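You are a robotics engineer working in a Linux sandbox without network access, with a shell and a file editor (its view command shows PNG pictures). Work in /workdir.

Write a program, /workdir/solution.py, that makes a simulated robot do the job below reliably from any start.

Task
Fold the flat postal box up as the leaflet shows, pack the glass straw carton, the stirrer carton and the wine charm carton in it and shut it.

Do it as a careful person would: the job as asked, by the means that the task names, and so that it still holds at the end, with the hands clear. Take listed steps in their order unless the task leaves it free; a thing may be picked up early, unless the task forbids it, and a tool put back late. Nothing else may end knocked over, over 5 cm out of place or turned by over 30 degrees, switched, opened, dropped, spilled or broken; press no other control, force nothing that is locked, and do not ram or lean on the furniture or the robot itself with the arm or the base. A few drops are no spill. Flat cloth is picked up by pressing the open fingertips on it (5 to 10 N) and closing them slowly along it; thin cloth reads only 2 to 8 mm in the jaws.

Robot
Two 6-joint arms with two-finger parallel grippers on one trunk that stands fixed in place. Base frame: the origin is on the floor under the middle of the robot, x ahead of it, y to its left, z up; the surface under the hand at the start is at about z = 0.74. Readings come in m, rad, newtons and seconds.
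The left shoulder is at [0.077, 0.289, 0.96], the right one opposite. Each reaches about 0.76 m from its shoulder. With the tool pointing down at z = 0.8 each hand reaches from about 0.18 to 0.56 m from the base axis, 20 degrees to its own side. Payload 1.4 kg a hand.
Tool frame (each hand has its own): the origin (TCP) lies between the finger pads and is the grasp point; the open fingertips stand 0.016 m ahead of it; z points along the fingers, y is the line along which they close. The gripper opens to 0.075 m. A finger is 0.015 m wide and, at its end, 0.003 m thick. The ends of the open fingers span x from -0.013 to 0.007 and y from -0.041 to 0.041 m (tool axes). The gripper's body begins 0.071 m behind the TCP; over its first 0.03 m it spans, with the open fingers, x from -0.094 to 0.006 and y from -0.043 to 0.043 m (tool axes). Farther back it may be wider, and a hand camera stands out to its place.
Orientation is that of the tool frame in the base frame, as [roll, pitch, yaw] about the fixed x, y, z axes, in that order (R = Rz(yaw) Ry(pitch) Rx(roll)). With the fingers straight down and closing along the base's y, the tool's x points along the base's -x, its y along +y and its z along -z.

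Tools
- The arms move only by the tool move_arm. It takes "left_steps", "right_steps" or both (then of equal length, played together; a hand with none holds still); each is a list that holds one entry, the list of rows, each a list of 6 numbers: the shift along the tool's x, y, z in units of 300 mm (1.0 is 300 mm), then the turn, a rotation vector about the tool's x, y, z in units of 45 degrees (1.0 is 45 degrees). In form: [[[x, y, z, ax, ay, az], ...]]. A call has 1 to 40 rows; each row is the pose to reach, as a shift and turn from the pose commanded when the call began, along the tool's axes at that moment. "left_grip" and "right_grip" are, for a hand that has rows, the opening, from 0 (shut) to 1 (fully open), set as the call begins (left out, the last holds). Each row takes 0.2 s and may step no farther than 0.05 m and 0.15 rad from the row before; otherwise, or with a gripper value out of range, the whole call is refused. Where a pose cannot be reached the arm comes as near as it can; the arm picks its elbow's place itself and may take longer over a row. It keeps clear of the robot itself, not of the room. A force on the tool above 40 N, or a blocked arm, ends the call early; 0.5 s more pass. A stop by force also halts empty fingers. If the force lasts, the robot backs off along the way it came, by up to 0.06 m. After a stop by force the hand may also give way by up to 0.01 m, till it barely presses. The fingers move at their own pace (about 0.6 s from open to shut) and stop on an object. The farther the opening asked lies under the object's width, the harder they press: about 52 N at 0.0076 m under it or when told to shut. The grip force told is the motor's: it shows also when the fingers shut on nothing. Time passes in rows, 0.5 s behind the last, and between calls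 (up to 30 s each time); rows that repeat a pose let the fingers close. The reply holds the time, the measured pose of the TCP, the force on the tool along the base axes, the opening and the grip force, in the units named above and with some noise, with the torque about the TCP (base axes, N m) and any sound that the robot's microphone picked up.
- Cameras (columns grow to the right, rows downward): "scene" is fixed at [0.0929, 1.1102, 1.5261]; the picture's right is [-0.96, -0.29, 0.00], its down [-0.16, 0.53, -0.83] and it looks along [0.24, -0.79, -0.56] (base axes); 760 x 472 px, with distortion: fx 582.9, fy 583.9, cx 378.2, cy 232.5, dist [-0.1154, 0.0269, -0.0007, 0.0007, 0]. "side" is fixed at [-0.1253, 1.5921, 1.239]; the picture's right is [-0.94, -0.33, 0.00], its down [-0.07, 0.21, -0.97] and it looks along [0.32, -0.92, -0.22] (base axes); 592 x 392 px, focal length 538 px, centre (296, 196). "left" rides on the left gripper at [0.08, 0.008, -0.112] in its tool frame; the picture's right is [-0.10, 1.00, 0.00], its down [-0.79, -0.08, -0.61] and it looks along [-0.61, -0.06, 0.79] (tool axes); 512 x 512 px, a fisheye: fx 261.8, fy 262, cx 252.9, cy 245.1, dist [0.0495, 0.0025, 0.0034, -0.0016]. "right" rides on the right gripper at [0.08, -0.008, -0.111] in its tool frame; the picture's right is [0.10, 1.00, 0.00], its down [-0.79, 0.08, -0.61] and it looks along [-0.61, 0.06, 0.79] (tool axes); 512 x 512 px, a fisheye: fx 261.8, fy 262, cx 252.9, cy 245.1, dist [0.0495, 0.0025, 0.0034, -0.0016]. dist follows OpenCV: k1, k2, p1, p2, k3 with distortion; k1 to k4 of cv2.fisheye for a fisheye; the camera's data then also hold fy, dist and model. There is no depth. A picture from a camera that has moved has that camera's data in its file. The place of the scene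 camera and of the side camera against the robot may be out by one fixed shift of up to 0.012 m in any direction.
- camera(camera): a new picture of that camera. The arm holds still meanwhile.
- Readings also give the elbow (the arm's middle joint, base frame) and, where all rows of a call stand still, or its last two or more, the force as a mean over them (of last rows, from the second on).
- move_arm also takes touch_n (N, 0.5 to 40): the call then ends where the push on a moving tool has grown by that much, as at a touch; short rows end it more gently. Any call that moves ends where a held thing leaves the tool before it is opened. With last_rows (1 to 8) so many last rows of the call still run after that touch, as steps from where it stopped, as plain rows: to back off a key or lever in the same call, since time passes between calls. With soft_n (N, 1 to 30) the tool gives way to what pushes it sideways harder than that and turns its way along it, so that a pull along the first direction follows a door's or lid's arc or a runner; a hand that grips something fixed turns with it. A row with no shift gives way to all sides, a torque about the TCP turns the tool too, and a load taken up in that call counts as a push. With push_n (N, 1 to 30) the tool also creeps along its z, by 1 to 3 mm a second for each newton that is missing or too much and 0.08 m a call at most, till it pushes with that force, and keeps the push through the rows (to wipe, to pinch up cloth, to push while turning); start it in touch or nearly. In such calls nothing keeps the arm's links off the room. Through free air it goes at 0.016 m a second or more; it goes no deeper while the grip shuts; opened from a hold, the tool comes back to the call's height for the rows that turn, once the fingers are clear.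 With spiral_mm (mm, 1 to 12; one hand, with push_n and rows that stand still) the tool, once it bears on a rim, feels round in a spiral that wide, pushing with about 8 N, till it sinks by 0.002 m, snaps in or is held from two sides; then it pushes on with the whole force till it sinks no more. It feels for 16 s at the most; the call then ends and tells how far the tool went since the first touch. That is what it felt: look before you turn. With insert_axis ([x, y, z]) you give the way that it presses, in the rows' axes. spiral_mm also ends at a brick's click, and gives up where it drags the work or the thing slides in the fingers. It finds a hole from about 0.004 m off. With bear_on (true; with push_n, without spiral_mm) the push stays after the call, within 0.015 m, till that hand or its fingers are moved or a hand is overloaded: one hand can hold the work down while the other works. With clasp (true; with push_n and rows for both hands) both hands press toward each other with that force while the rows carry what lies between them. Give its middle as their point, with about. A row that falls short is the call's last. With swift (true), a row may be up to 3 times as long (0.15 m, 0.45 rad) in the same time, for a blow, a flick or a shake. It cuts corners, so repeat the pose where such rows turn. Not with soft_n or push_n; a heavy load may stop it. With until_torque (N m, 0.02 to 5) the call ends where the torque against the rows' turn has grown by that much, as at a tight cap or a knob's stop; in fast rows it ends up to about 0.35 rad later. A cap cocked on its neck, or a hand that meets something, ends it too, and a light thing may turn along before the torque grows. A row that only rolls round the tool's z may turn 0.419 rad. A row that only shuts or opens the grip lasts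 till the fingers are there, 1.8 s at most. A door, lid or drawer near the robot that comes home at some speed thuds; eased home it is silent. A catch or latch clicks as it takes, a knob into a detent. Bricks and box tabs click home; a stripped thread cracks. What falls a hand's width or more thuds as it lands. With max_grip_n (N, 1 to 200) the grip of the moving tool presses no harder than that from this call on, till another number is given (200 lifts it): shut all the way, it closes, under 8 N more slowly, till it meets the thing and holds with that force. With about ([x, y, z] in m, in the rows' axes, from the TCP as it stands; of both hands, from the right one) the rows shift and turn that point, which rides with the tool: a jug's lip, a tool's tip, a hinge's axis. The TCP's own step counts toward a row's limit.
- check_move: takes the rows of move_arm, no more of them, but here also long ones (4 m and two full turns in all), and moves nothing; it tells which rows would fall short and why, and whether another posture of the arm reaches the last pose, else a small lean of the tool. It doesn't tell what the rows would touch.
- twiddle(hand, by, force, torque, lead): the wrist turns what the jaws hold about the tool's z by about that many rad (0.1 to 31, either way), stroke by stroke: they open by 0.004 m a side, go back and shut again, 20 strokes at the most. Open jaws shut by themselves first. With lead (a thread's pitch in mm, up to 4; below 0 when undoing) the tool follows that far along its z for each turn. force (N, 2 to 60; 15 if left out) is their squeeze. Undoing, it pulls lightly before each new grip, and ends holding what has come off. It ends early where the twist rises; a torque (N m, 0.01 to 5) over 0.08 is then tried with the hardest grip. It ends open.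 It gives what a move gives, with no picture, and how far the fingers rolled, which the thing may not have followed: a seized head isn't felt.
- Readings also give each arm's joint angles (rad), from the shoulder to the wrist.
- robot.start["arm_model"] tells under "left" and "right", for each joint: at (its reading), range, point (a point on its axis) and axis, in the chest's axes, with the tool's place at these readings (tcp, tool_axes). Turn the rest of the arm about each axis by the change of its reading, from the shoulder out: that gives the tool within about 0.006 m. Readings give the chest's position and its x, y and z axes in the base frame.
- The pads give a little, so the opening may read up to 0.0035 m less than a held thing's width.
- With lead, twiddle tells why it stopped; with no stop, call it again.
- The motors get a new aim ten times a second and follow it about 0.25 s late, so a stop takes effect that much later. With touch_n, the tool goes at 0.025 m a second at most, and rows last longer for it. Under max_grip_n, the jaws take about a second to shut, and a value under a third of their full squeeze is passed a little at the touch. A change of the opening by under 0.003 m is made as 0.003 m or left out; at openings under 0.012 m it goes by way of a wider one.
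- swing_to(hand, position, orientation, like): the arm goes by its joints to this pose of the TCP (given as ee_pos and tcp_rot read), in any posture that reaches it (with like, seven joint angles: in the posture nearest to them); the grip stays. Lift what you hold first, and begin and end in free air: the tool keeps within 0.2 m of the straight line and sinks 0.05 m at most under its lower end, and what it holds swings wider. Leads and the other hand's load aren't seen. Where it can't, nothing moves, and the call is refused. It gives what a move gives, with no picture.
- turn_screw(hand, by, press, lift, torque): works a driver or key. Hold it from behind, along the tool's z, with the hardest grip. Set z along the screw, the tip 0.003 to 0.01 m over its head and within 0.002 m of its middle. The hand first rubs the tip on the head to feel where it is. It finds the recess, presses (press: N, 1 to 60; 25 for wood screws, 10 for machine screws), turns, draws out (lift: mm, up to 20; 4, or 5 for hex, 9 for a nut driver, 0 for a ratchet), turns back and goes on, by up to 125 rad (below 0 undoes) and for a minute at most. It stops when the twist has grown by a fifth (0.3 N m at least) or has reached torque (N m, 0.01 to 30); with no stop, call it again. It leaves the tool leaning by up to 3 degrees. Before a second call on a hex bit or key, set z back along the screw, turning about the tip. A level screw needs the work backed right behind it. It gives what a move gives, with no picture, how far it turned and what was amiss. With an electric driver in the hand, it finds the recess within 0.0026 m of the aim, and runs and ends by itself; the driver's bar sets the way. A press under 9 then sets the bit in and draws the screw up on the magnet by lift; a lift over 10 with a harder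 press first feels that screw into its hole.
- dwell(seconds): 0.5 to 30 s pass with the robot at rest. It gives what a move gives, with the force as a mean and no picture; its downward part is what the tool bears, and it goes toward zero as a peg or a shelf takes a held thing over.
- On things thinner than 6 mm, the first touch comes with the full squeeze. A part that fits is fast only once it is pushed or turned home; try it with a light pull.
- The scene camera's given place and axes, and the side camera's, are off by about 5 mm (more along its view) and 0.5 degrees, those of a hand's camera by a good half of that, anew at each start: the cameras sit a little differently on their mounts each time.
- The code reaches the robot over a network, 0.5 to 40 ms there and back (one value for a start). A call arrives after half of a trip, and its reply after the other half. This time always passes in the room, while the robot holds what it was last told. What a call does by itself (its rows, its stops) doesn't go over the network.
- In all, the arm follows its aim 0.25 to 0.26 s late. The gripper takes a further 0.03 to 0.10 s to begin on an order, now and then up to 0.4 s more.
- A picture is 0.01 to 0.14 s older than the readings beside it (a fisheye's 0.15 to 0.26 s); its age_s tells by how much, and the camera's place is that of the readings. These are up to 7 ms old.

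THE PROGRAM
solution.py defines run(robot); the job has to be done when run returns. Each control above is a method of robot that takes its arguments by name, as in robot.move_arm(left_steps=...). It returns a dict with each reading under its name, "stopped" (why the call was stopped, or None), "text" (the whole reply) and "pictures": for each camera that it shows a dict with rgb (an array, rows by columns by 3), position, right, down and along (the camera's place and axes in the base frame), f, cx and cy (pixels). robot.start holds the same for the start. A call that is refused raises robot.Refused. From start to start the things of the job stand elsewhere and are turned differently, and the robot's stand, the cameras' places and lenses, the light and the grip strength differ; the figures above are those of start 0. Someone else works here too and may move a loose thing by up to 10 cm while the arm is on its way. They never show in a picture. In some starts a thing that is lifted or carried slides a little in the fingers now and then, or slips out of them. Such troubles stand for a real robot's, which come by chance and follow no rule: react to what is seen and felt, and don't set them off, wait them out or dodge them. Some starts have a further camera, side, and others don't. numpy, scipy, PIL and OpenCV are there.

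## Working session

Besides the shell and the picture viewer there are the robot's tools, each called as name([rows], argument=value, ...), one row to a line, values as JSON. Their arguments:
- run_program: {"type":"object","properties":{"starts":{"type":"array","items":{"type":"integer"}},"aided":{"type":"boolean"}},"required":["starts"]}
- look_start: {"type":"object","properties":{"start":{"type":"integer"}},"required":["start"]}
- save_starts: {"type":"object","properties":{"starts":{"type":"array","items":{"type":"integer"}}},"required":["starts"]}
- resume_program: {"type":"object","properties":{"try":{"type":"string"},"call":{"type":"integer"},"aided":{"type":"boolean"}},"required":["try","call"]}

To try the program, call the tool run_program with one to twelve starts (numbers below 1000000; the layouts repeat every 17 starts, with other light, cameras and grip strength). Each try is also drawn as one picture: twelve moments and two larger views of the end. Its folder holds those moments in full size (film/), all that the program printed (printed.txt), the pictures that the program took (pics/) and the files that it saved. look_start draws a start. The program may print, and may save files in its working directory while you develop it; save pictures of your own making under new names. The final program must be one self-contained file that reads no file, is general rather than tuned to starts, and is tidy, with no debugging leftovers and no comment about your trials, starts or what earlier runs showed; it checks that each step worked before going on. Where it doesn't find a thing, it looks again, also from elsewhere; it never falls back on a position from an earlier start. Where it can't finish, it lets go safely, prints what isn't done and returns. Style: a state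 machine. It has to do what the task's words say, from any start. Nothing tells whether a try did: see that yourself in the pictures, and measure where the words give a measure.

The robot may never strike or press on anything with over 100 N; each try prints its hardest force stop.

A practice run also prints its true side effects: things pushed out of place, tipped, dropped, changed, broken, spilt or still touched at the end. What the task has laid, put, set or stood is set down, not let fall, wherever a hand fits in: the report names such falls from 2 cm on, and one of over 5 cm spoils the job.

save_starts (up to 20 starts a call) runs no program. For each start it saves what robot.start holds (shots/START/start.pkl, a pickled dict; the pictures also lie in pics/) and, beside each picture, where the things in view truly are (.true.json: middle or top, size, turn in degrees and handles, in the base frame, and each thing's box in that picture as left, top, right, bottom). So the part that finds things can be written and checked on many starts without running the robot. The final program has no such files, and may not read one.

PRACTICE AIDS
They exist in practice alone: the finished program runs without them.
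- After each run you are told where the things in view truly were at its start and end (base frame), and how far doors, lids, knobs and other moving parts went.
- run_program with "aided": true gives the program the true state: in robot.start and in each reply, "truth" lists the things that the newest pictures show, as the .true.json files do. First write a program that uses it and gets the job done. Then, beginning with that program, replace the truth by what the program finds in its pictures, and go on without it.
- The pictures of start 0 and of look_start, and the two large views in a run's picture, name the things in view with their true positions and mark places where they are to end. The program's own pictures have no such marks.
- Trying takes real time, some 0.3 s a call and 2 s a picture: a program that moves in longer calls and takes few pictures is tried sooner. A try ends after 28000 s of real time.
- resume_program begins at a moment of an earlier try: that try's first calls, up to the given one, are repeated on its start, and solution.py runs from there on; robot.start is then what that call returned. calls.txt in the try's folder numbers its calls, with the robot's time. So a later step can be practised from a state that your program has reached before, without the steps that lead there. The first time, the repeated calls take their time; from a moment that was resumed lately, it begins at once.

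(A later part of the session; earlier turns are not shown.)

```bash
cd /workdir/src; cat h_job.py
```

```text
# ======================================================================== the job

UNDONE = {'survey': 'the blank was not found', 'fold_sides': 'the sides are not folded up',
          'fold_ears': 'the ears are not folded in', 'fold_front': 'the front wall is not rolled over the ears',
          'latch_front': 'its tabs are not home', 'fold_wings': "the lid's wings are not folded",
          'fold_back': 'the back wall is not raised', 'fold_flap': "the lid's flap is not folded",
          'pack': 'the cartons are not all packed', 'shut': 'the lid is not shut', 'check_lid': 'the lid is not shut',
          'reopen': 'the lid is not shut', 'finish': 'the hands are not clear'}
ROLLED = {**dict.fromkeys(EARS[:2], 90), 'front': 90, 'top': 87, 'inner': 93}
UNROLLED = {**dict.fromkeys(EARS[:2], 92), 'front': 52, 'top': 84}
LATCHED = {**dict.fromkeys(SIDES, 90), **ROLLED}
SPRUNG, AJAR, SHUT = (dict(zip(('back', 'lid', 'flap'), row)) for row in ((44, 46, 80), (86, 78, 94), (88, 93, 87)))
LIFTED = 17.5       # from this angle on, a fingertip gets under the edge of a side or a wing


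class Job:
    """The state machine. Each state checks what is seen, does one step if need be, and names the next state."""

    def __init__(self, robot):
        self.scene = Scene(robot.start)
        self.hands = Hands(robot, self.scene)
        self.eyes = Eyes(self.hands, self.scene)
        self.tracker, self.tries, self.troubles = self.scene.tracker, Counter(), Counter()
        self.stage, self.last_step, self.handled, self.lid_went_down = self.survey, None, (), False

    @property
    def angles(self):
        return self.scene.angles

    # ---- the states

    def survey(self):
        self.eyes.survey()
        return self.fold_sides

    def fold_sides(self):
        waiting = [name for name in SIDES if self.angles[name] < 84]
        if not waiting:
            return self.fold_ears
        name = max(waiting, key=self.ease) if len(waiting) > 1 else waiting[0]
        step = self.lift_edge if self.too_low(name) else self.sweep
        step(name)
        return self.fold_sides

    def fold_ears(self):
        for name in EARS:
            if self.angles[name] < 88:
                self.bend(name, partial(ear_bending, name))
                return self.fold_ears
        return self.fold_front

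    def fold_front(self):
        rolled = self.angles['top'] + self.angles['inner'] > 165
        if rolled and self.angles['front'] > 80:
            return self.latch_front
        if rolled:
            self.review(UNROLLED)
        elif self.angles['front'] < 9:
            self.bend('front', front_tipping)
        else:
            self.roll_front()
        return self.fold_front

    def latch_front(self):
        if self.last_step != 'seating the front wall':
            self.seat_front()
        elif self.hands.heard.count('click') >= 2:
            self.tracker.fix(LATCHED)
            return self.fold_wings
        elif self.tries['clamping the front wall'] >= 3:
            print('The front wall stands, but its two tabs were not both heard to click home.')
            return self.fold_wings
        else:
            self.clamp_front()
        return self.fold_front

    def fold_wings(self):
        for name in WINGS:
            if self.angles[name] < 90:
                step = self.lift_edge if self.too_low(name) else self.sweep
                step(name)
                return self.fold_wings
        return self.fold_back

    def fold_back(self):
        if self.angles['back'] > 25:
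            return self.fold_flap
        self.raise_back()
        return self.fold_back

    def fold_flap(self):
        if self.angles['flap'] > 75:
            return self.pack
        self.bend('flap', flap_bending)
        return self.fold_flap

    def pack(self):
        for carton in self.scene.cartons:
            if carton.berth is None:
                self.pack_carton(carton)
                return self.pack
        return self.shut

    def shut(self):
        self.shut_lid()
        return self.check_lid

    def check_lid(self):
        """The lid is shut if it was felt to go all the way down and is seen to stay there."""
        self.tracker.assume(SPRUNG)
        if self.eyes.sees_into_box():
            self.review(SPRUNG)
            return self.reopen
        self.tracker.assume(AJAR)
        self.review(SHUT if self.lid_went_down else {})
        return self.finish if self.lid_went_down and self.angles['back'] + self.angles['lid'] > 173 else self.shut

    def reopen(self):
        """Straighten the lid, and lay those cartons anew that are long enough to be in the flap's way."""
        if self.angles['lid'] > 35:
            self.raise_back()
            return self.reopen
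        for carton in self.scene.others(None):
            if carton.size[0] > 0.1:
                carton.berth = None
        return self.fold_flap

    def finish(self):
        for hand in SIDE:
            self.hands.park(hand)

    def recover(self):
        """Let go, get clear and see anew what the last step has done."""
        self.get_clear()
        if self.stage not in (self.survey, self.check_lid):
            angles = {**self.angles, 'top': self.angles['top'] + self.angles['inner']}
            self.tracker.expect({name: angles[name] for name in self.handled})
            if self.tracker.lost:
                self.eyes.find_box()
            self.eyes.inspect()
        self.handled = ()
        return self.stage

    def give_up(self):
        undone = list(UNDONE)[list(UNDONE).index(self.stage.__name__):]
        with suppress(Exception):
            self.get_clear()
            self.finish()
            undone.remove('finish')
        if undone:
            print('Not done:', '; '.join(dict.fromkeys(UNDONE[name] for name in undone)) + '.')

    def run(self):
        """Go from state to state. Whatever goes wrong, the hands are first taken off the work."""
        state = self.survey
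        while state:
            if state.__name__ in UNDONE:
                self.stage = state
            try:
                state = state()
            except Exception as trouble:
                print(f'In state {state.__name__}: {trouble}.')
                self.troubles[self.stage.__name__] += 1
                hopeless = isinstance(trouble, Hopeless) or self.troubles[self.stage.__name__] > 10
                state = self.give_up if hopeless else self.recover

    # ---- what all steps share

    def count(self, what, most):
        self.tries[what] += 1
        if self.tries[what] > most:
            raise Hopeless(f'{what} did not work')

    def too_low(self, name):
        """Whether a panel's edge has to be lifted further before a finger gets under it."""
        if self.last_step == f'folding {name}':
            return self.angles[name] < LIFTED + 9
        return self.angles[name] < LIFTED - 0.8 * max(self.tries[f'lifting {name}'] - 3, 0)

    def begin(self, what, most, make_step, handled):
        """Plan a step and take up its stances; returns the plan, the working hand and its path."""
        self.count(what, most)
        plan = self.prepare(make_step)
        hand, path = self.engage(plan)
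        self.last_step, self.handled = what, handled
        return plan, hand, path

    def get_clear(self):
        """Take both hands off the work. Where one of them does not get away, the other one makes room for it."""
        for hand in SIDE:
            try:
                self.draw_back(hand)
            except Trouble:
                self.draw_back(OTHER[hand])
                self.hands.park(OTHER[hand])
                self.draw_back(hand)
        if self.scene.carried:
            self.scene.carried.carton.pose, self.scene.carried = None, None

    def draw_back(self, hand):
        """Set down what the hand carries, let go of the card and draw back from it."""
        scene, hands, arm = self.scene, self.hands, self.hands[hand]
        if scene.carried and arm.grip == 0 and abs(arm.opening - scene.carried.carton.size[1]) < 0.006:
            self.put_back(hand)
        to_card = panel_gaps(gripper_balls(arm.tool, arm.opening), scene.panels).min()
        if to_card < 0.03 or arm.point[2] < TABLE + 0.05:
            way = off_body(way_of(arm.tool))
            hands.move({hand: [way.shifted(UP * 0.002)]})
            if arm.opening > arm.grip + 0.001 or arm.opening > 0.03:
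                hands.grip(hand, min(arm.opening + 0.022, WIDE))
            away = [off_body(way.withdrawn(0.03)), off_body(way.withdrawn(0.04)).shifted(UP * 0.05)]
            hands.move({hand: away}, step=0.015)

    def prepare(self, make_step):
        """Plan a step; slide the box to a better place first if it cannot be done well where the box lies."""
        for slides_left in (3, 2, 1, 0):
            step = make_step(self.angles)
            plan = step.plan(self.scene.box, self.scene.room)
            worth = plan.score - 4 * effort(step.home, place_of(self.scene.box)) if plan else -np.inf
            if worth > 0.7 or not slides_left or not self.relocate(step, worth + 0.4):
                break
        if not plan:
            raise Trouble('the arms do not reach the box')
        return plan

    def relocate(self, step, least):
        """Bring the box toward a place where the step is worth at least so much; returns whether there is a way to."""
        grips = self.handles()
        if not grips and self.stage != self.fold_sides:
            return False
        places = better_place(step, Ground(self.scene, turning=bool(grips)), least)
        choices = grips or Choices(floor_holds([((0.05, 0), 0)], 10, {}, self.angles), self.angles)
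        slide = None if places is None else best_slide(choices, places, self.scene)
        if slide:
            self.count('sliding the box', 30)
            move = self.slide if grips else self.drag
            move(*slide)
        return bool(slide)

    def hover(self, stance):
        """Go to the first stop of a stance and look from there; returns its path for what was seen."""
        first = next(iter(stance.path(self.scene).values()))[0]
        self.hands.travel(stance.hand, first.way, first.opening)
        self.eyes.confirm(stance.hand)
        return stance.path(self.scene)

    def engage(self, plan):
        """Set the holding hand on the box, if there is one, and bring the working one over its work."""
        if plan.holder:
            self.hands.park(plan.worker.hand)
            self.hands.press(plan.holder.hand, self.hover(plan.holder)['hold'][0].way)
        else:
            self.hands.park(OTHER[plan.worker.hand])
        return plan.worker.hand, self.hover(plan.worker)

    def release(self, plan, expected):
        """Take the holding hand off, and see to what angles the panels have sprung back."""
        if plan.holder:
            self.hands.lift(plan.holder.hand)
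        self.review(expected)

    def review(self, expected):
        self.handled = ()
        self.tracker.expect(expected)
        self.eyes.inspect()

    def take(self, hand, path, force=200):
        self.hands.move({hand: ways_of(path['near'])}, step=0.012)
        self.hands.grip(hand, 0, force)
        if not 0.0008 < self.hands[hand].opening < 0.005:
            raise Trouble('the jaws missed the card')

    def let_go(self, hand, path):
        self.hands.move({hand: ways_of(path['ease'])}, step=0.012)
        self.hands.grip(hand, path['ease'][0].opening)
        self.hands.move({hand: ways_of(path['leave'])}, step=0.015)

    # ---- the steps

    def handles(self):
        """The grips by which the box can be slid from where it lies, or None."""
        names = [name for name in SIDES if self.angles[name] > LIFTED - 3]
        grips = names and handle_grips(names, self.angles)
        return grips if grips and grips.best(self.scene.box, self.scene.room) > -np.inf else None

    def ease(self, name):
        """How well a side can be lifted and folded where the blank lies, and how far it has come."""
        steps = edge_lifting(name, self.angles), sweeping(name, {**self.angles, name: max(self.angles[name], 20)})
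        plans = [step.plan(self.scene.box, self.scene.room) for step in steps]
        progress = min(self.angles[name], 20) / 20 - self.tries[f'folding {name}']
        return sum(plan.score if plan else -1 for plan in plans) + progress

    def drag(self, stance, places):
        """Take the blank along by the friction of the fingertips on its floor."""
        hand, path = self.engage(Plan(0, stance, None))
        way, start = path['hold'][0].way, place_of(self.scene.box)
        shifts = (places - start) * [1, 1, 0]
        self.hands.press(hand, way)
        try:
            self.hands.move({hand: [way.adjusted(shift, 4 * unit(shifts[-1])) for shift in shifts[1:]]}, step=0.008)
        finally:
            self.tracker.put(start + (self.hands[hand].point - way.point) * [1, 1, 0])
        self.hands.lift(hand)
        self.review({})

    def slide(self, stance, places):
        """Take the box along by a side."""
        hand, path = self.engage(Plan(0, stance, None))
        self.take(hand, path)
        name, grip = stance.option.detail, path['work'][-1].way.shifted().within(inverse(self.scene.box))
        ways, self.handled = [grip.within(box) for box in on_table(places)], [name]
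        try:
            self.hands.move({hand: [way.shifted(UP * 0.003) for way in ways] + ways[-1:]}, step=0.015, turn=0.08)
        finally:
            self.tracker.put(place_of(self.hands[hand].tool @ inverse(grip.tool)))
        self.let_go(hand, stance.path(self.scene))
        self.review({name: path['leave'][0].angles[name]})

    def lift_edge(self, name):
        plan, hand, _ = self.begin(f'lifting {name}', 14, partial(edge_lifting, name), [name])
        hands, lift, rest = self.hands, plan.worker.option.detail, max(self.angles[name], 0)

        def way(*arguments, **more):
            return lift.way(inside, *arguments, **more).within(self.scene.box)

        inside = lift.inside(0.069, rest)
        above = [way(-2.4, WIDE).shifted(UP * height) for height in (0.012, 0.005, 0.001)]
        hands.move({hand: above + [way(-2.4, WIDE, 2, -1), way(-2.4, WIDE, 14, -2)]})
        hands.grip(hand, 0, 5)
        if hands[hand].opening > 0.05:
            inside = lift.inside(hands[hand].opening, rest)
            for count, (angle, roll, opening, up) in enumerate(lift.rows(inside, rest)):
                pull = np.interp(angle, [25, 50], [6, 1.8])
                hands.move({hand: [way(roll, opening, 24 * plan.worker.share, up, pull)]}, {hand: 0},
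                           max_grip_n=11 + 0.4 * (count % 2))
                if hands[hand].opening < opening - 0.012:
                    hands.grip(hand, 0.9 * WIDE)
                    break
            else:
                hands.wait(3)
        else:
            angle, roll = rest, -2.4
            hands.move({hand: [way(roll, WIDE)]})
        hands.move({hand: [way(roll, WIDE, 3)]}, {hand: WIDE}, max_grip_n=200)
        hands.move({hand: [way(roll, WIDE), way(roll / 2, WIDE).shifted(UP * 0.06)]})
        self.release(plan, {name: max(rest_after(angle), rest)})

    def sweep(self, name):
        plan, hand, path = self.begin(f'folding {name}', 5, partial(sweeping, name), with_children(name))
        hands, expected = self.hands, {part: self.angles[part] for part in with_children(name)}
        hands.move({hand: ways_of(path['near'], path['work'][:1])}, step=0.008)
        if not hands.push_round(hand, path['work'], name):
            hands.lift(hand)
        else:
            if path['bear']:
                self.bear_down(hand, name, ways_of(path['bear']))
            else:
                hands.wait(6)
            free_at = 90 if name in SIDES else 80
            back = [stop.way.shifted() for stop in path['work'][-2::-1] if stop.angles[name] > free_at]
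            hands.move({hand: back + [back[-1].shifted(UP * 0.06)]})
            expected = {**dict.fromkeys(expected, -37), name: 91 if name in SIDES else 96}
        self.release(plan, expected)

    def bear_down(self, hand, name, ways):
        """Keep a side folded over for a while, with the force that keeps the fingertip on the last way."""
        crease, outward, _, _ = hinge(name, {})

        def angle(point):
            lever = apply(inverse(self.scene.box), point) - crease
            return azimuth([lever @ outward, lever[2]]) % 360

        share, end = 0.9, self.hands.time + 11
        self.hands.move({hand: ways[:1]}, step=0.008)
        while self.hands.time < end:
            self.hands.move({hand: [ways[-1].pushing(ways[-1].force * share)]})
            share = np.clip(share + 0.04 * (angle(ways[-1].point) + 3 - angle(self.hands[hand].point)), 0.3, 1.25)

    def bend(self, name, make_step):
        plan, hand, path = self.begin(f'bending {name}', 6, make_step, [name])
        self.take(hand, path)
        self.hands.move({hand: ways_of(path['work'])}, step=0.012, turn=0.08)
        self.hands.wait(8)
        self.let_go(hand, path)
        self.release(plan, {name: path['leave'][0].angles[name]})

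    def creasing(self, stops):
        """The stops, one by one; meanwhile it is noted how the front wall would stand if it were let go."""
        for stop in stops:
            yield stop
            self.tracker.assume({name: max(self.angles[name], rest_after(stop.angles[name])) for name in FRONT_WALL})

    def roll_front(self):
        plan, hand, path = self.begin('rolling the front wall', 4, rolling, ['front', 'top'])
        hands = self.hands
        hands.heard = ''
        for stop in self.creasing(path['near'] + path['work']):
            hands.move({hand: [stop.way]}, {hand: stop.opening}, step=0.008)
        hands.follow(hand, self.creasing(path['roll']),
                     lambda stop: (0 if stop.way.torque.any() else 0.025, 0.008, 0.025), 0.005)
        last, box = path['roll'][-1].way.within(inverse(self.scene.box)), self.scene.box

        def astride(opening):
            at = TIP - Y * np.sign(last.axes[0, 1]) * opening / 2
            return Way([-0.0781, last.point[1], 0.007], last.axes, -UP * 3, at).within(box)

        hands.move({hand: [astride(0.04)]}, step=0.005)
        hands.lift(plan.holder.hand, 0.01, box[:3, 0] * 0.013)
        hands.park(plan.holder.hand)
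        for opening in (0.03, 0.02, 0.012):
            hands.move({hand: [astride(opening)]}, {hand: opening}, step=0.005)
        self.tracker.put(place_of(box) + box[:3, 0] * 0.005)
        self.squeeze_front(hand)

    def clamp_front(self):
        _, hand, path = self.begin('clamping the front wall', 5, clamping, ['front'])
        self.hands.move({hand: ways_of(path['near'], path['work'])}, step=0.012)
        self.squeeze_front(hand)

    def squeeze_front(self, hand):
        """Squeeze the inner wall's tabs over their slots, then stroke the wall down in a light grip till they click."""
        hands, arm, self.handled = self.hands, self.hands[hand], ['front']
        self.tracker.assume(ROLLED, 1)
        for _ in range(4):
            hands.grip(hand, 0, 32)
            all_layers = 0.006 < arm.opening < 0.013
            hands.grip(hand, 0.0135)
            way = Way([*arm.point[:2], TABLE + 0.013], arm.way.axes, at=arm.way.at)
            hands.move({hand: [way]})
            hands.grip(hand, 0, 12)
            hands.move({hand: [way.pushing(-UP * 18)]})
            hands.move({hand: [way.shifted(arm.point - way.point)]})
            if hands.heard.count('click') >= 2 or not all_layers:
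                break
        hands.grip(hand, 0.05)
        hands.lift(hand, 0.085)
        self.review({'front': 90} if all_layers or hands.heard.count('click') >= 2 else UNROLLED)

    def seat_front(self):
        _, hand, path = self.begin('seating the front wall', 8, seating, ['front'])
        self.hands.press(hand, path['hold'][0].way)
        self.hands.wait(2)
        self.hands.lift(hand)
        self.tracker.assume(ROLLED, 1)
        self.review({'front': 90})

    def raise_back(self):
        plan, hand, path = self.begin('raising the back wall', 5, back_raising, ['back', 'lid'])
        self.take(hand, path, 12)
        self.hands.push_round(hand, path['work'], 'back', step=0.015, keep=0.8, most=4)
        self.hands.wait(6)
        self.let_go(hand, path)
        self.release(plan, {'back': max(self.angles['back'], 33), 'lid': path['leave'][0].angles['lid']})

    def carton_grips(self, carton):
        """The hand that takes a carton best, and its grips with their merits."""
        choices, best = picking(carton, self.scene), (-np.inf, None, [])
        for hand in SIDE if choices else ():
            fits = choices.fits(hand, self.scene.box, self.scene.room, 30)
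            scores = rating(fits.merits, fits.rooms) - 1.5
            if scores.max(initial=-np.inf) > best[0]:
                grips = [choices.options[number].detail for number in fits.numbers]
                best = scores.max(), hand, list(zip(grips, scores))
        return best[1:]

    def pack_carton(self, carton):
        """Take a carton to its slot. One that has fallen into the box stays there if it cannot be taken."""
        scene, hands, what = self.scene, self.hands, f'packing the {carton.name}'
        self.count(what, 8)
        if carton.pose is None:
            self.eyes.find_carton(carton)
        hand, grips = self.carton_grips(carton)
        if scene.in_box(carton) and (not grips or self.tries[what] > 4):
            carton.berth = inverse(scene.box) @ carton.pose
            return
        if not grips:
            carton.pose = None
            raise Trouble(f'no hand reaches the {carton.name}')
        plan = self.prepare(partial(placing, hand, carton, grips, scene.bed(carton)))
        grip, opening = plan.worker.option.detail
        self.pick(hand, carton, grip, opening)
        hands.travel(hand, plan.worker.path(scene)['hover'][0].way)
        self.eyes.confirm(hand)
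        goal = plan.worker.path(scene)['work'][-1].way.tool @ inverse(grip.tool)
        self.set_down(hand, goal, scene.box[:3, :3] @ PAST_EARS)
        carton.berth = inverse(scene.box) @ carton.pose
        self.eyes.check_packed()

    def pick(self, hand, carton, grip, opening):
        hands = self.hands
        hands.park(OTHER[hand])
        hands.travel(hand, grip.within(carton.pose).shifted(UP * 0.08), opening)
        self.eyes.confirm_carton(hand, carton, self.tries[f'packing the {carton.name}'] < 4)
        way = grip.within(carton.pose)
        hands.move({hand: [way.shifted(UP * 0.03), way.shifted(UP * 0.012)]})
        hands.move({hand: [way]}, step=0.004)
        if hands[hand].point[2] > way.point[2] + 0.009:
            carton.pose = None
            raise Trouble(f'the fingers have not come down beside the {carton.name}')
        hands.grip(hand, 0, 20)
        if abs(hands[hand].opening - carton.size[1]) > 0.005:
            carton.pose = None
            raise Trouble(f'the jaws missed the {carton.name}')
        self.scene.pick_up(carton, grip)
        hands.move({hand: [way.shifted(UP * 0.01), way.shifted(UP * 0.08)]}, step=0.015)

    def set_down(self, hand, goal, aside=NOTHING):
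        """Lower the carried carton to that pose till it rests, and let it go."""
        scene, hands, carton = self.scene, self.hands, self.scene.carried.carton
        for phase in ('near', 'work'):
            scene.see_grip(*self.eyes.views(hand))
            stops = lowering_stops(scene.carried.grip.within(goal), aside, 0, {})
            stops = [stop for stop in stops if stop.phase == phase]
            hands.follow(hand, stops, lambda stop: (0.011, 0.011, 0.004))
            if hands[hand].point[2] > stops[-1].way.point[2] + 0.012:
                raise Trouble(f'the {carton.name} has caught on something')
        way = hands[hand].way
        hands.move({hand: [way.pushing(-UP * 3)]})
        carton.pose, scene.carried = goal, None
        hands.grip(hand, carton.size[1] + 0.005)
        hands.move({hand: [way.shifted(UP * 0.03), way.shifted(UP * 0.08)]}, step=0.012)

    def put_back(self, hand):
        carton, grip, _ = self.scene.carried
        self.hands.move({hand: [way_of(self.hands[hand].tool).shifted(UP * 0.04)]})
        self.hands.travel(hand, grip.within(carton.pose).shifted(UP * 0.08))
        self.set_down(hand, carton.pose)
        self.scene.note_cartons()

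    def shut_lid(self):
        """Push the lid down. If something stops it, prod the flap inward, so that the lid springs open again."""
        def lead(*shifts):
            hands.move({guide: [on_rim.shifted(self.scene.box[:3, :3] @ [x, 0, z]) for x, z in shifts]}, step=0.01)

        hands = self.hands
        for hand in SIDE:
            hands.grip(hand, max(hands[hand].grip, 0.022))
        plan, hand, path = self.begin('shutting the lid', 4, shutting, SHUT)
        self.stage, self.lid_went_down = self.check_lid, False
        guide, on_rim, last = plan.holder.hand, hands[plan.holder.hand].way, path['alone'][-1].way
        hands.move({hand: ways_of(path['near'], path['work'][:1])}, step=0.008)
        hands.follow(hand, path['work'][1:], lambda stop: (0.012, 0.01, 0.012), 0.01)
        hands.follow(hand, path['tuck'], lambda stop: (0.012, 0.01, 0.025))
        lead((0, 0), (0, 0.004), (-0.02, 0.01), (-0.06, 0.04))
        hands.follow(hand, path['alone'], lambda stop: (0.012, 0.01, 0.025))
        hands.move({hand: [last.pushing(-UP * 9)]})
        hands.wait(5)
        self.lid_went_down = hands[hand].point[2] < last.point[2] - 0.002
        hands.lift(hand, 0.1)
        if not self.lid_went_down:
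            self.tracker.assume(SPRUNG)
            hands.park(hand)
            lead((-0.02, 0.012), (0.02, 0.012), (0.035, 0.08), (-0.02, 0.09))


def run(robot):
    Job(robot).run()
```

```bash
cd /workdir/src; grep -n "def rolling" -B2 -A75 g_steps.py | head -150; grep -n "def roll_stops" -A50 g_steps.py
```

```text
238-
239-
240:def rolling(angles):
241-    """Push the front wall up with the shut fingers, then roll the inner wall over it between the opened jaws."""
242-    touch = FRONT_WALL + EARS[:2] + ('floor',)
243-    options = [Option(-abs(y) * 6 - abs(side) / 100, touch, partial(roll_stops, y, side, roll))
244-               for y, side, roll in product((0, -0.025, 0.025), (0, -15, 15, -30, 30), (90, -90))]
245-    spots = [((x, y), 0.1 - 3 * abs(y) - 3 * x) for x in (0.03, 0.055) for y in (-0.05, -0.025, 0, 0.025, 0.05)]
246-    holds = floor_holds(spots, 15, {'front': 90, 'top': 45, 'inner': 45}, angles)
247-    return Step(Choices(options, angles), Choices(holds, angles), BODY_HOME)
248-
249-
250-def clamping(angles):
251-    """Come down astride the front wall once it is rolled."""
252-    options = [Option(-abs(y) * 6 - abs(side) / 100, FRONT_WALL + EARS[:2] + ('floor',),
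253-                      partial(upright_stops, Way([-0.073, y, 0.008], slope(0, side, roll)), 0.036, 0.085))
254-               for y, side, roll in product((0, -0.025, 0.025), (0, -15, 15, -30, 30), (90, -90))]
255-    return Step(Choices(options, angles), home=BODY_HOME)
256-
257-
258-def seating(angles):
259-    """Press the top of the front wall, so that the inner wall's tabs go home in their slots."""
260-    presses = rim_holds(18, {}, (0, -0.03, 0.03), range(0, 360, 45), (4, 12, 22))
261-    return Step(Choices(presses, angles), home=BODY_HOME)
262-
263-
264-# ---- turning a panel that is held by its faces
265-
266-def pinch(name, angles, spot, slant, flip):
267-    """The jaws hold a spot of a panel; the fingers point at its crease, turned by `slant` in its plane."""
268-    _, outward, normal, _ = hinge(name, angles)
269-    fingers = about(normal, slant) @ -outward
270-    point = apply(panel_pose(name, angles), [*spot, CARD / 2])
271-    return Way(point, frame(fingers, cross(normal * flip, fingers)), at=NOTHING)
272-
273-
274-def pinch_stops(first, turning, last, opening, angles):
275-    """Take a panel at `first`, turn it through the pairs (way, angles) and let it go at the pair `last`."""
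276-    yield Stop('hover', first.withdrawn(0.045), opening, angles)
277-    yield Stop('near', first, opening, angles)
278-    for way, state in turning:
279-        yield Stop('work', way, CARD, state)
280-    yield Stop('ease', last[0], 0.024, last[1])
281-    yield Stop('leave', last[0].withdrawn(0.042), 0.024, last[1])
282-
283-
284-def bend_stops(name, spot, slant, flip, lag, fold, rest, along, angles):
285-    """Bend a panel to the angle `fold` and let it go at `rest`; the jaws meet it turned ahead by `lag`."""
286-    def held(angle, force=NOTHING):
287-        state = {**angles, **along, name: angle}
288-        return pinch(name, state, spot, slant, flip).pushing(force), state
289-
290-    start, opening = angles[name] + lag, 0.04 if name == 'flap' else 0.032
291-    first = Way(pinch(name, angles, spot, slant, flip).point, held(start)[0].axes, at=NOTHING)
292-    first = first.shifted(UP * max(0.002 - gripper_balls(first.tool, opening)[:, 2].min(), 0))
293-    turning = [held(angle, -UP * (0 if name == 'flap' else 2)) for angle in np.linspace(start, fold, 8)]
294-    return pinch_stops(first, turning, held(rest), opening, angles)
295-
296-
297-def ear_grip(name, reach, height, slant, flip):
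298-    """The spot, slant and flip for a pinch that takes an ear from above."""
299-    along, across = hinge(name, {}).outward[0], hinge(PANELS[name].parent, {}).outward[1]
300-    return (along * (0.0732 + reach), across * (0.1015 + height)), along * across * (90 + slant), flip
301-
302-
303-def ear_bending(name, angles):
304-    """Take an ear from above and turn it about its upright crease, in two goes where the wrist cannot turn so far."""
305-    side, options = PANELS[name].parent, []
306-    slants, folds = (0, -15, 15, -28, 28, -40, 40), (161, 115) if angles[name] < 40 else (161,)
307-    for reach, slant, flip, lag, fold in product((0.044, 0.05), slants, (1, -1), (0, 18), folds):
308-        grip = ear_grip(name, reach, 0.0475, slant, flip)
309-        fingers = apply(pinch(name, {side: 90, name: fold}, *grip).tool, FINGER_SKIN + TIP)
310-        if np.abs(fingers[fingers[:, 2] < RIM, 1]).max() < 0.0965:
311-            options.append(Option((fold - 161) / 80 - abs(slant) / 100 - (reach - 0.044) * 10 - lag / 100, (name, side),
312-                                  partial(bend_stops, name, *grip, lag, fold, rest_after(fold), {side: 90.5})))
313-    spots = [((x, y), -abs(x) - abs(y))
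314-             for x in (-0.165, -0.105, -0.05, 0, 0.05, 0.105, 0.17) for y in (-0.065, 0, 0.065)
315-             if ('inner' if x < -0.08 else 'lid' if x > 0.08 else 'floor') in lying(angles)]
219:def roll_stops(y, side, roll, angles):
220-    def given(name, give):
221-        return max(angles[name] + give / 2, give)
222-
223-    stages = [('work', {'front': front, 'top': given('top', top), 'inner': given('inner', inner)}, 3.2)
224-              for front, top, inner in FRONT_RISE]
225-    forward = Y * np.sign(slope(26, side, roll)[0, 1])
226-    for phase, way, _, state in push_stops('inner', np.array([-0.188, y]), slope(26, side, roll), stages, angles):
227-        opening = np.interp(sum(state[name] for name in FRONT_WALL), [41, 83], [0, 0.066])
228-        yield Stop(phase, Way(way.point, way.axes, way.force, way.at + forward * opening / 2), opening, state)
229-    for x, z, tilt, opening, top, inner, push in FRONT_ROLL:
230-        if top + inner < min(angles['top'] + angles['inner'] + 10, 130):
231-            continue
232-        if angles['top'] > 30 and z > 0.03:     # creased card gives early, so the front wall still leans outward
233-            opening, push = min(opening + 0.014, 0.07), 0
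234-        axes, state = slope(tilt, side, roll), {**angles, 'front': 90, 'top': top, 'inner': inner}
235-        force, torque = hinge('inner', state).normal * 6.5 + X * push, cross(-axes @ forward * opening, X * push)
236-        way = Way(PANELS['front'].crease + [x, y, z], axes, force, TIP + forward * opening / 2, torque)
237-        yield Stop('roll', way, opening, state)
238-
239-
240-def rolling(angles):
241-    """Push the front wall up with the shut fingers, then roll the inner wall over it between the opened jaws."""
242-    touch = FRONT_WALL + EARS[:2] + ('floor',)
243-    options = [Option(-abs(y) * 6 - abs(side) / 100, touch, partial(roll_stops, y, side, roll))
244-               for y, side, roll in product((0, -0.025, 0.025), (0, -15, 15, -30, 30), (90, -90))]
245-    spots = [((x, y), 0.1 - 3 * abs(y) - 3 * x) for x in (0.03, 0.055) for y in (-0.05, -0.025, 0, 0.025, 0.05)]
246-    holds = floor_holds(spots, 15, {'front': 90, 'top': 45, 'inner': 45}, angles)
247-    return Step(Choices(options, angles), Choices(holds, angles), BODY_HOME)
248-
249-
250-def clamping(angles):
251-    """Come down astride the front wall once it is rolled."""
252-    options = [Option(-abs(y) * 6 - abs(side) / 100, FRONT_WALL + EARS[:2] + ('floor',),
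253-                      partial(upright_stops, Way([-0.073, y, 0.008], slope(0, side, roll)), 0.036, 0.085))
254-               for y, side, roll in product((0, -0.025, 0.025), (0, -15, 15, -30, 30), (90, -90))]
255-    return Step(Choices(options, angles), home=BODY_HOME)
256-
257-
258-def seating(angles):
259-    """Press the top of the front wall, so that the inner wall's tabs go home in their slots."""
260-    presses = rim_holds(18, {}, (0, -0.03, 0.03), range(0, 360, 45), (4, 12, 22))
261-    return Step(Choices(presses, angles), home=BODY_HOME)
262-
263-
264-# ---- turning a panel that is held by its faces
265-
266-def pinch(name, angles, spot, slant, flip):
267-    """The jaws hold a spot of a panel; the fingers point at its crease, turned by `slant` in its plane."""
268-    _, outward, normal, _ = hinge(name, angles)
269-    fingers = about(normal, slant) @ -outward
```

```bash
cd /workdir/src; cat e_motion.py; diff -r ../bak/src_126/g_steps.py g_steps.py
```

```text
# ======================================================================== motion

PARK = {hand: Way([0.37, 0.08 + 0.31 * side, 1.03], about(Y, -20) @ DOWN) for hand, side in SIDE.items()}
EASY_JOINTS = LIMITS[0] + [0.12, 0.12, 0.8, 0.12, 0.12, 0.12], LIMITS[1] - 0.12


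def rows_between(start, end, least=1):
    """At least so many commanded poses from start to end, each within what one row may do."""
    change = change_to(start, end)
    count = max(int(max(norm(change[:3]) / 0.048, norm(change[3:]) / 0.145)) + 1, least)
    return [start @ nudge(change * (k + 1) / count) for k in range(count)]


def steps_of(start, poses):
    return [[(change_to(start, end) / np.repeat([0.3, np.pi / 4], 3)).tolist() for end in poses]]


def off_body(way):
    """The way, shifted ahead as far as is needed for the gripper to rise from it past the robot's body."""
    balls = gripper_balls(way.tool, WIDE)
    lacks = BODY_FRONT + 0.025 + GRIPPER[:, 3] - balls[:, 0]
    return way.shifted(X * lacks[balls[:, 2] < 0.95].max(initial=0))


class Hands:
    """Moves the two arms: round what stands on the table, and against the card with a given force."""

    def __init__(self, robot, scene):
        self.robot, self.scene, self.arms = robot, scene, scene.arms
        self.time, self.heard = robot.start['time'], ''
        self.random = np.random.default_rng(0)

    def __getitem__(self, hand):
        return self.arms[hand]

    def call(self, control, **arguments):
        try:
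            reply = getattr(self.robot, control)(**arguments)
        except self.robot.Refused as refusal:
            raise Trouble(f'{control} was refused: {refusal}') from refusal
        self.time = reply['time']
        self.heard += str(reply.get('heard', ''))
        for arm in self.arms.values():
            arm.read(reply)
        return reply

    def wait(self, seconds):
        self.call('dwell', seconds=seconds)

    def picture(self, camera):
        return self.robot.camera(camera=camera)['pictures'][camera]

    def move(self, paths, grips=None, step=0.025, turn=0.1, sense=None, **options):
        """Take each hand through its list of ways; `grips` are openings that are set as the move begins."""
        commands = {}
        for hand, ways in paths.items():
            arm, poses = self[hand], [self[hand].command]
            for goal in ways:
                for way in arm.way.steps_to(goal, step, turn):
                    poses += rows_between(poses[-1], arm.aim(way, sense))
            commands[hand] = poses[1:]
        self.play(commands, grips or {}, options)

    def play(self, commands, grips, options):
        """Send commanded poses to the robot, and go on with them where a call ends early for no grave reason.

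        Card that slips between the jaws is such a reason. Both arms go slack then, and take up their push anew.
        """
        slips = 0
        while commands:
            count = max(map(len, commands.values()))
            commands = {hand: poses + poses[-1:] * (count - len(poses)) for hand, poses in commands.items()}
            arguments, done = dict(options), min(count, 40)
            for hand, poses in commands.items():
                arguments[hand + '_steps'] = steps_of(self[hand].command, poses[:done])
                if hand in grips:
                    self[hand].grip = grips[hand]
                    arguments[hand + '_grip'] = grips[hand] / WIDE
            reply, grips = self.call('move_arm', **arguments), {}
            slip = re.search(r'row (\d+).*left the tool', reply['stopped'] or '')
            if slip and slips < 6 and not self.scene.carried:
                done, ramp, slips = min(int(slip[1]), done) - 1, 6, slips + 1
                commands = {hand: commands.get(hand, [arm.command] * count) for hand, arm in self.arms.items()}
                for arm in self.arms.values():
                    arm.command, arm.adrift = arm.reading, True
            else:
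                (done, lack), ramp = self.rows_played(reply, done), 1
                for hand, poses in commands.items():
                    before, last = ([self[hand].command] + poses)[done - 1:done + 1]
                    back = change_to(last, before)
                    self[hand].command = last @ nudge(back * min(lack / (norm(back[:3]) + 1e-6), 1))
                    commands[hand] = list(self[hand].command @ inverse(last) @ poses)
            commands = {hand: rows_between(self[hand].command, poses[done], ramp) + poses[done + 1:]
                        for hand, poses in commands.items() if done < count}

    def rows_played(self, reply, sent):
        """With which row a call ended, and how far short of it; raises Trouble if that is far or if it was stopped."""
        shorts = np.array(re.findall(r'row (\d+):[^;]*; short by ([\d.]+) m and ([\d.]+) rad', reply['text']), float)
        if reply['stopped'] or (shorts.reshape(-1, 3)[:, 1:] > [0.02, 0.12]).any():
            for arm in self.arms.values():
                arm.forget_aim()
            raise Trouble(reply['stopped'] or 'an arm fell short of its way')
        for arm in self.arms.values():
            arm.adrift |= len(shorts) > 0
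        return (int(shorts[0, 0]), shorts[0, 1]) if len(shorts) else (sent, 0)

    def grip(self, hand, opening, force=200):
        self.play({hand: [self[hand].command] * 3}, {hand: opening}, {'max_grip_n': force})

    def settle(self, hand):
        """Give the arm its aim outright, since shifts from an unknown command would keep its error."""
        arm = self[hand]
        command = arm.aim(arm.way)
        like = np.insert(arm.joints, 2, 0).tolist()
        orientation = Rotation.from_matrix(command[:3, :3]).as_euler('xyz').tolist()
        reply = self.call('swing_to', hand=hand, position=command[:3, 3].tolist(), orientation=orientation, like=like)
        arm.command, arm.adrift = command, False
        self.rows_played(reply, 0)

    def route(self, hand, goal, opening):
        """Ways to the goal that keep clear of the box, the other arm and everything else."""
        scene, start = self.scene, self[hand].way
        other, panels = self[OTHER[hand]].balls, scene.box @ panel_poses(scene.angles)

        def clearance(joints):
            balls, radii = arm_balls(hand, joints, opening), RADII
            between_arms = apart(balls, other) - 0.015
            if scene.carried:
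                load = apply(links_at(hand, joints).tool, scene.carried.balls)
                balls, radii = np.hstack([balls, load]), np.r_[RADII, [0.015] * load.shape[1]]
            gaps = np.min([panel_gaps(balls, panels).min(1), scene.room.gaps(balls), balls[..., 2] - TABLE], 0)
            return np.minimum((gaps - radii).min(1), between_arms), balls[:, 0]

        def raised(way, shift):
            return np.clip(solve_arm(hand, way.shifted(shift).tool)[0], *EASY_JOINTS)

        def detours():
            yield []
            park = raised(PARK[hand], NOTHING)
            for height in (0.05, 0.11, 0.18):
                first, last = raised(start, UP * height), raised(goal, UP * height)
                yield from ([first], [last], [first, last], [first, park, last])
            for k in range(150):
                shifts = self.random.normal([0, 0.04 * SIDE[hand], 0.1], 0.06, (2, 3))
                yield [raised(start, shifts[0])] + [park] * (k % 2) + [raised(goal, shifts[1])]

        ends = solve_arm(hand, np.array([start.tool, goal.tool]))[0]
        (end_gaps, end_tips), best, least_lack = clearance(ends), None, 0.012
        for detour in detours():
            corners, path = [ends[0], *detour, ends[1]], []
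            for a, b in zip(corners, corners[1:]):
                count = int(np.abs((b - a) * [1.5, 1.5, 1.3, 1, 1, 0.6]).max() / 0.07) + 1
                path += list(np.linspace(a, b, count + 1)[1:])
            gaps, tips = clearance(np.array(path))
            lack = (np.minimum(0.022, (end_gaps + 0.2 * cdist(tips, end_tips)).min(1)) - 0.003 - gaps).max()
            if lack < least_lack:
                best, least_lack = np.array(path), lack
            if lack <= 0:
                break
        if best is None:
            raise Trouble(f'there is no free way for the {hand} arm')
        return [Way(apply(tool, goal.at), tool[:3, :3], at=goal.at) for tool in links_at(hand, best).tool]

    def travel(self, hand, goal, opening=None):
        arm = self[hand]
        if opening is not None and opening < arm.grip:
            self.grip(hand, opening)
        grips = {} if opening in (None, arm.grip) else {hand: opening}
        ways = self.route(hand, goal, max(arm.opening, opening or 0))
        self.move({hand: ways}, grips, step=0.04, turn=0.14)
        if arm.adrift:
            self.settle(hand)

    def park(self, hand):
        if norm(self[hand].way.tool - PARK[hand].tool).max() > 0.002:
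            self.travel(hand, PARK[hand])

    def press(self, hand, way):
        """Come down on a way from above, gently, and then push with its force."""
        above = [way.shifted(UP * height) for height in (0.012, 0.005, 0.001)]
        self.move({hand: above + [way.pushing(-UP * 3), way]})

    def lift(self, hand, height=0.06, aside=NOTHING):
        way = self[hand].way.shifted()
        self.move({hand: [way, way, way.shifted(UP * height + aside)]})

    def follow(self, hand, stops, leeway, step=0.008):
        """Go through the stops, and make up for the arm's give by up to `leeway` along each of the box's axes."""
        arm, axes, ahead = self[hand], self.scene.box[:3, :3], np.zeros(3)
        for stop in stops:
            most = np.array(leeway(stop))
            for attempt in range(5):
                ahead = np.clip(ahead, -most, most)
                grips = {} if stop.opening == arm.grip else {hand: stop.opening}
                self.move({hand: [stop.way.adjusted(axes @ ahead)]}, grips, step=step)
                error = (arm.point - stop.way.point) @ axes
                ahead -= 0.7 * error
                if norm(error[most > 0.01]) < 0.004 + 0.001 * attempt:
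                    break

    def push_round(self, hand, stops, name, step=0.006, keep=0.6, most=8):
        """Turn a panel through the stops, in steps from where the hand has got to, with the force that it takes.

        Returns whether the hand came to the end without slipping off.
        """
        arm, ways = self[hand], [stop.way for stop in stops]
        normals = [self.scene.box[:3, :3] @ hinge(name, stop.angles).normal for stop in stops]
        marks = np.cumsum([0] + [norm(b.point - apply(a.tool, b.at)) for a, b in zip(ways, ways[1:])])
        end = marks[-1]

        def place(distance):
            position = np.interp(distance, marks, np.arange(len(ways)))
            i = min(int(position), len(ways) - 2)
            share = position - i
            return ways[i].toward(ways[i + 1], share), unit(normals[i] * (1 - share) + normals[i + 1] * share)

        aim, extra, offset = 0, 0, NOTHING
        for count in range(int(end / step * 1.6) + 12):
            way, normal = place(aim)
            before, after = place(min(aim, end - 0.002) - 0.004)[0], place(aim + 0.002)[0]
            tangent = unit(after.point - apply(before.tool, after.at))
            sense = (solve_arm(hand, after.tool)[0] - solve_arm(hand, before.tool)[0]) / 0.002 if count else None
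            self.move({hand: [way.adjusted(offset, normal * extra)]}, step=step * 1.5, sense=sense)
            lag = (way.point - arm.point) @ tangent
            aside = arm.point - way.point + lag * tangent
            if norm(aside) > 0.016 or lag < -0.025:
                return False
            if aim == end and lag < 0.003:
                return True
            if count:
                stiffness = 1 / ((jacobian(hand, arm.joints)[:, :3] @ normal) ** 2 / STIFFNESS).sum()
                extra = np.clip(extra + 0.6 * max(200, stiffness) * lag, -3, most)
            offset, aim = aside * keep, min(max(aim - lag, 0) + step, end)
        return False


231a232,233
>         if angles['top'] > 30 and z > 0.03:     # creased card gives early, so the front wall still leans outward
>             opening, push = min(opening + 0.014, 0.07), 0
```

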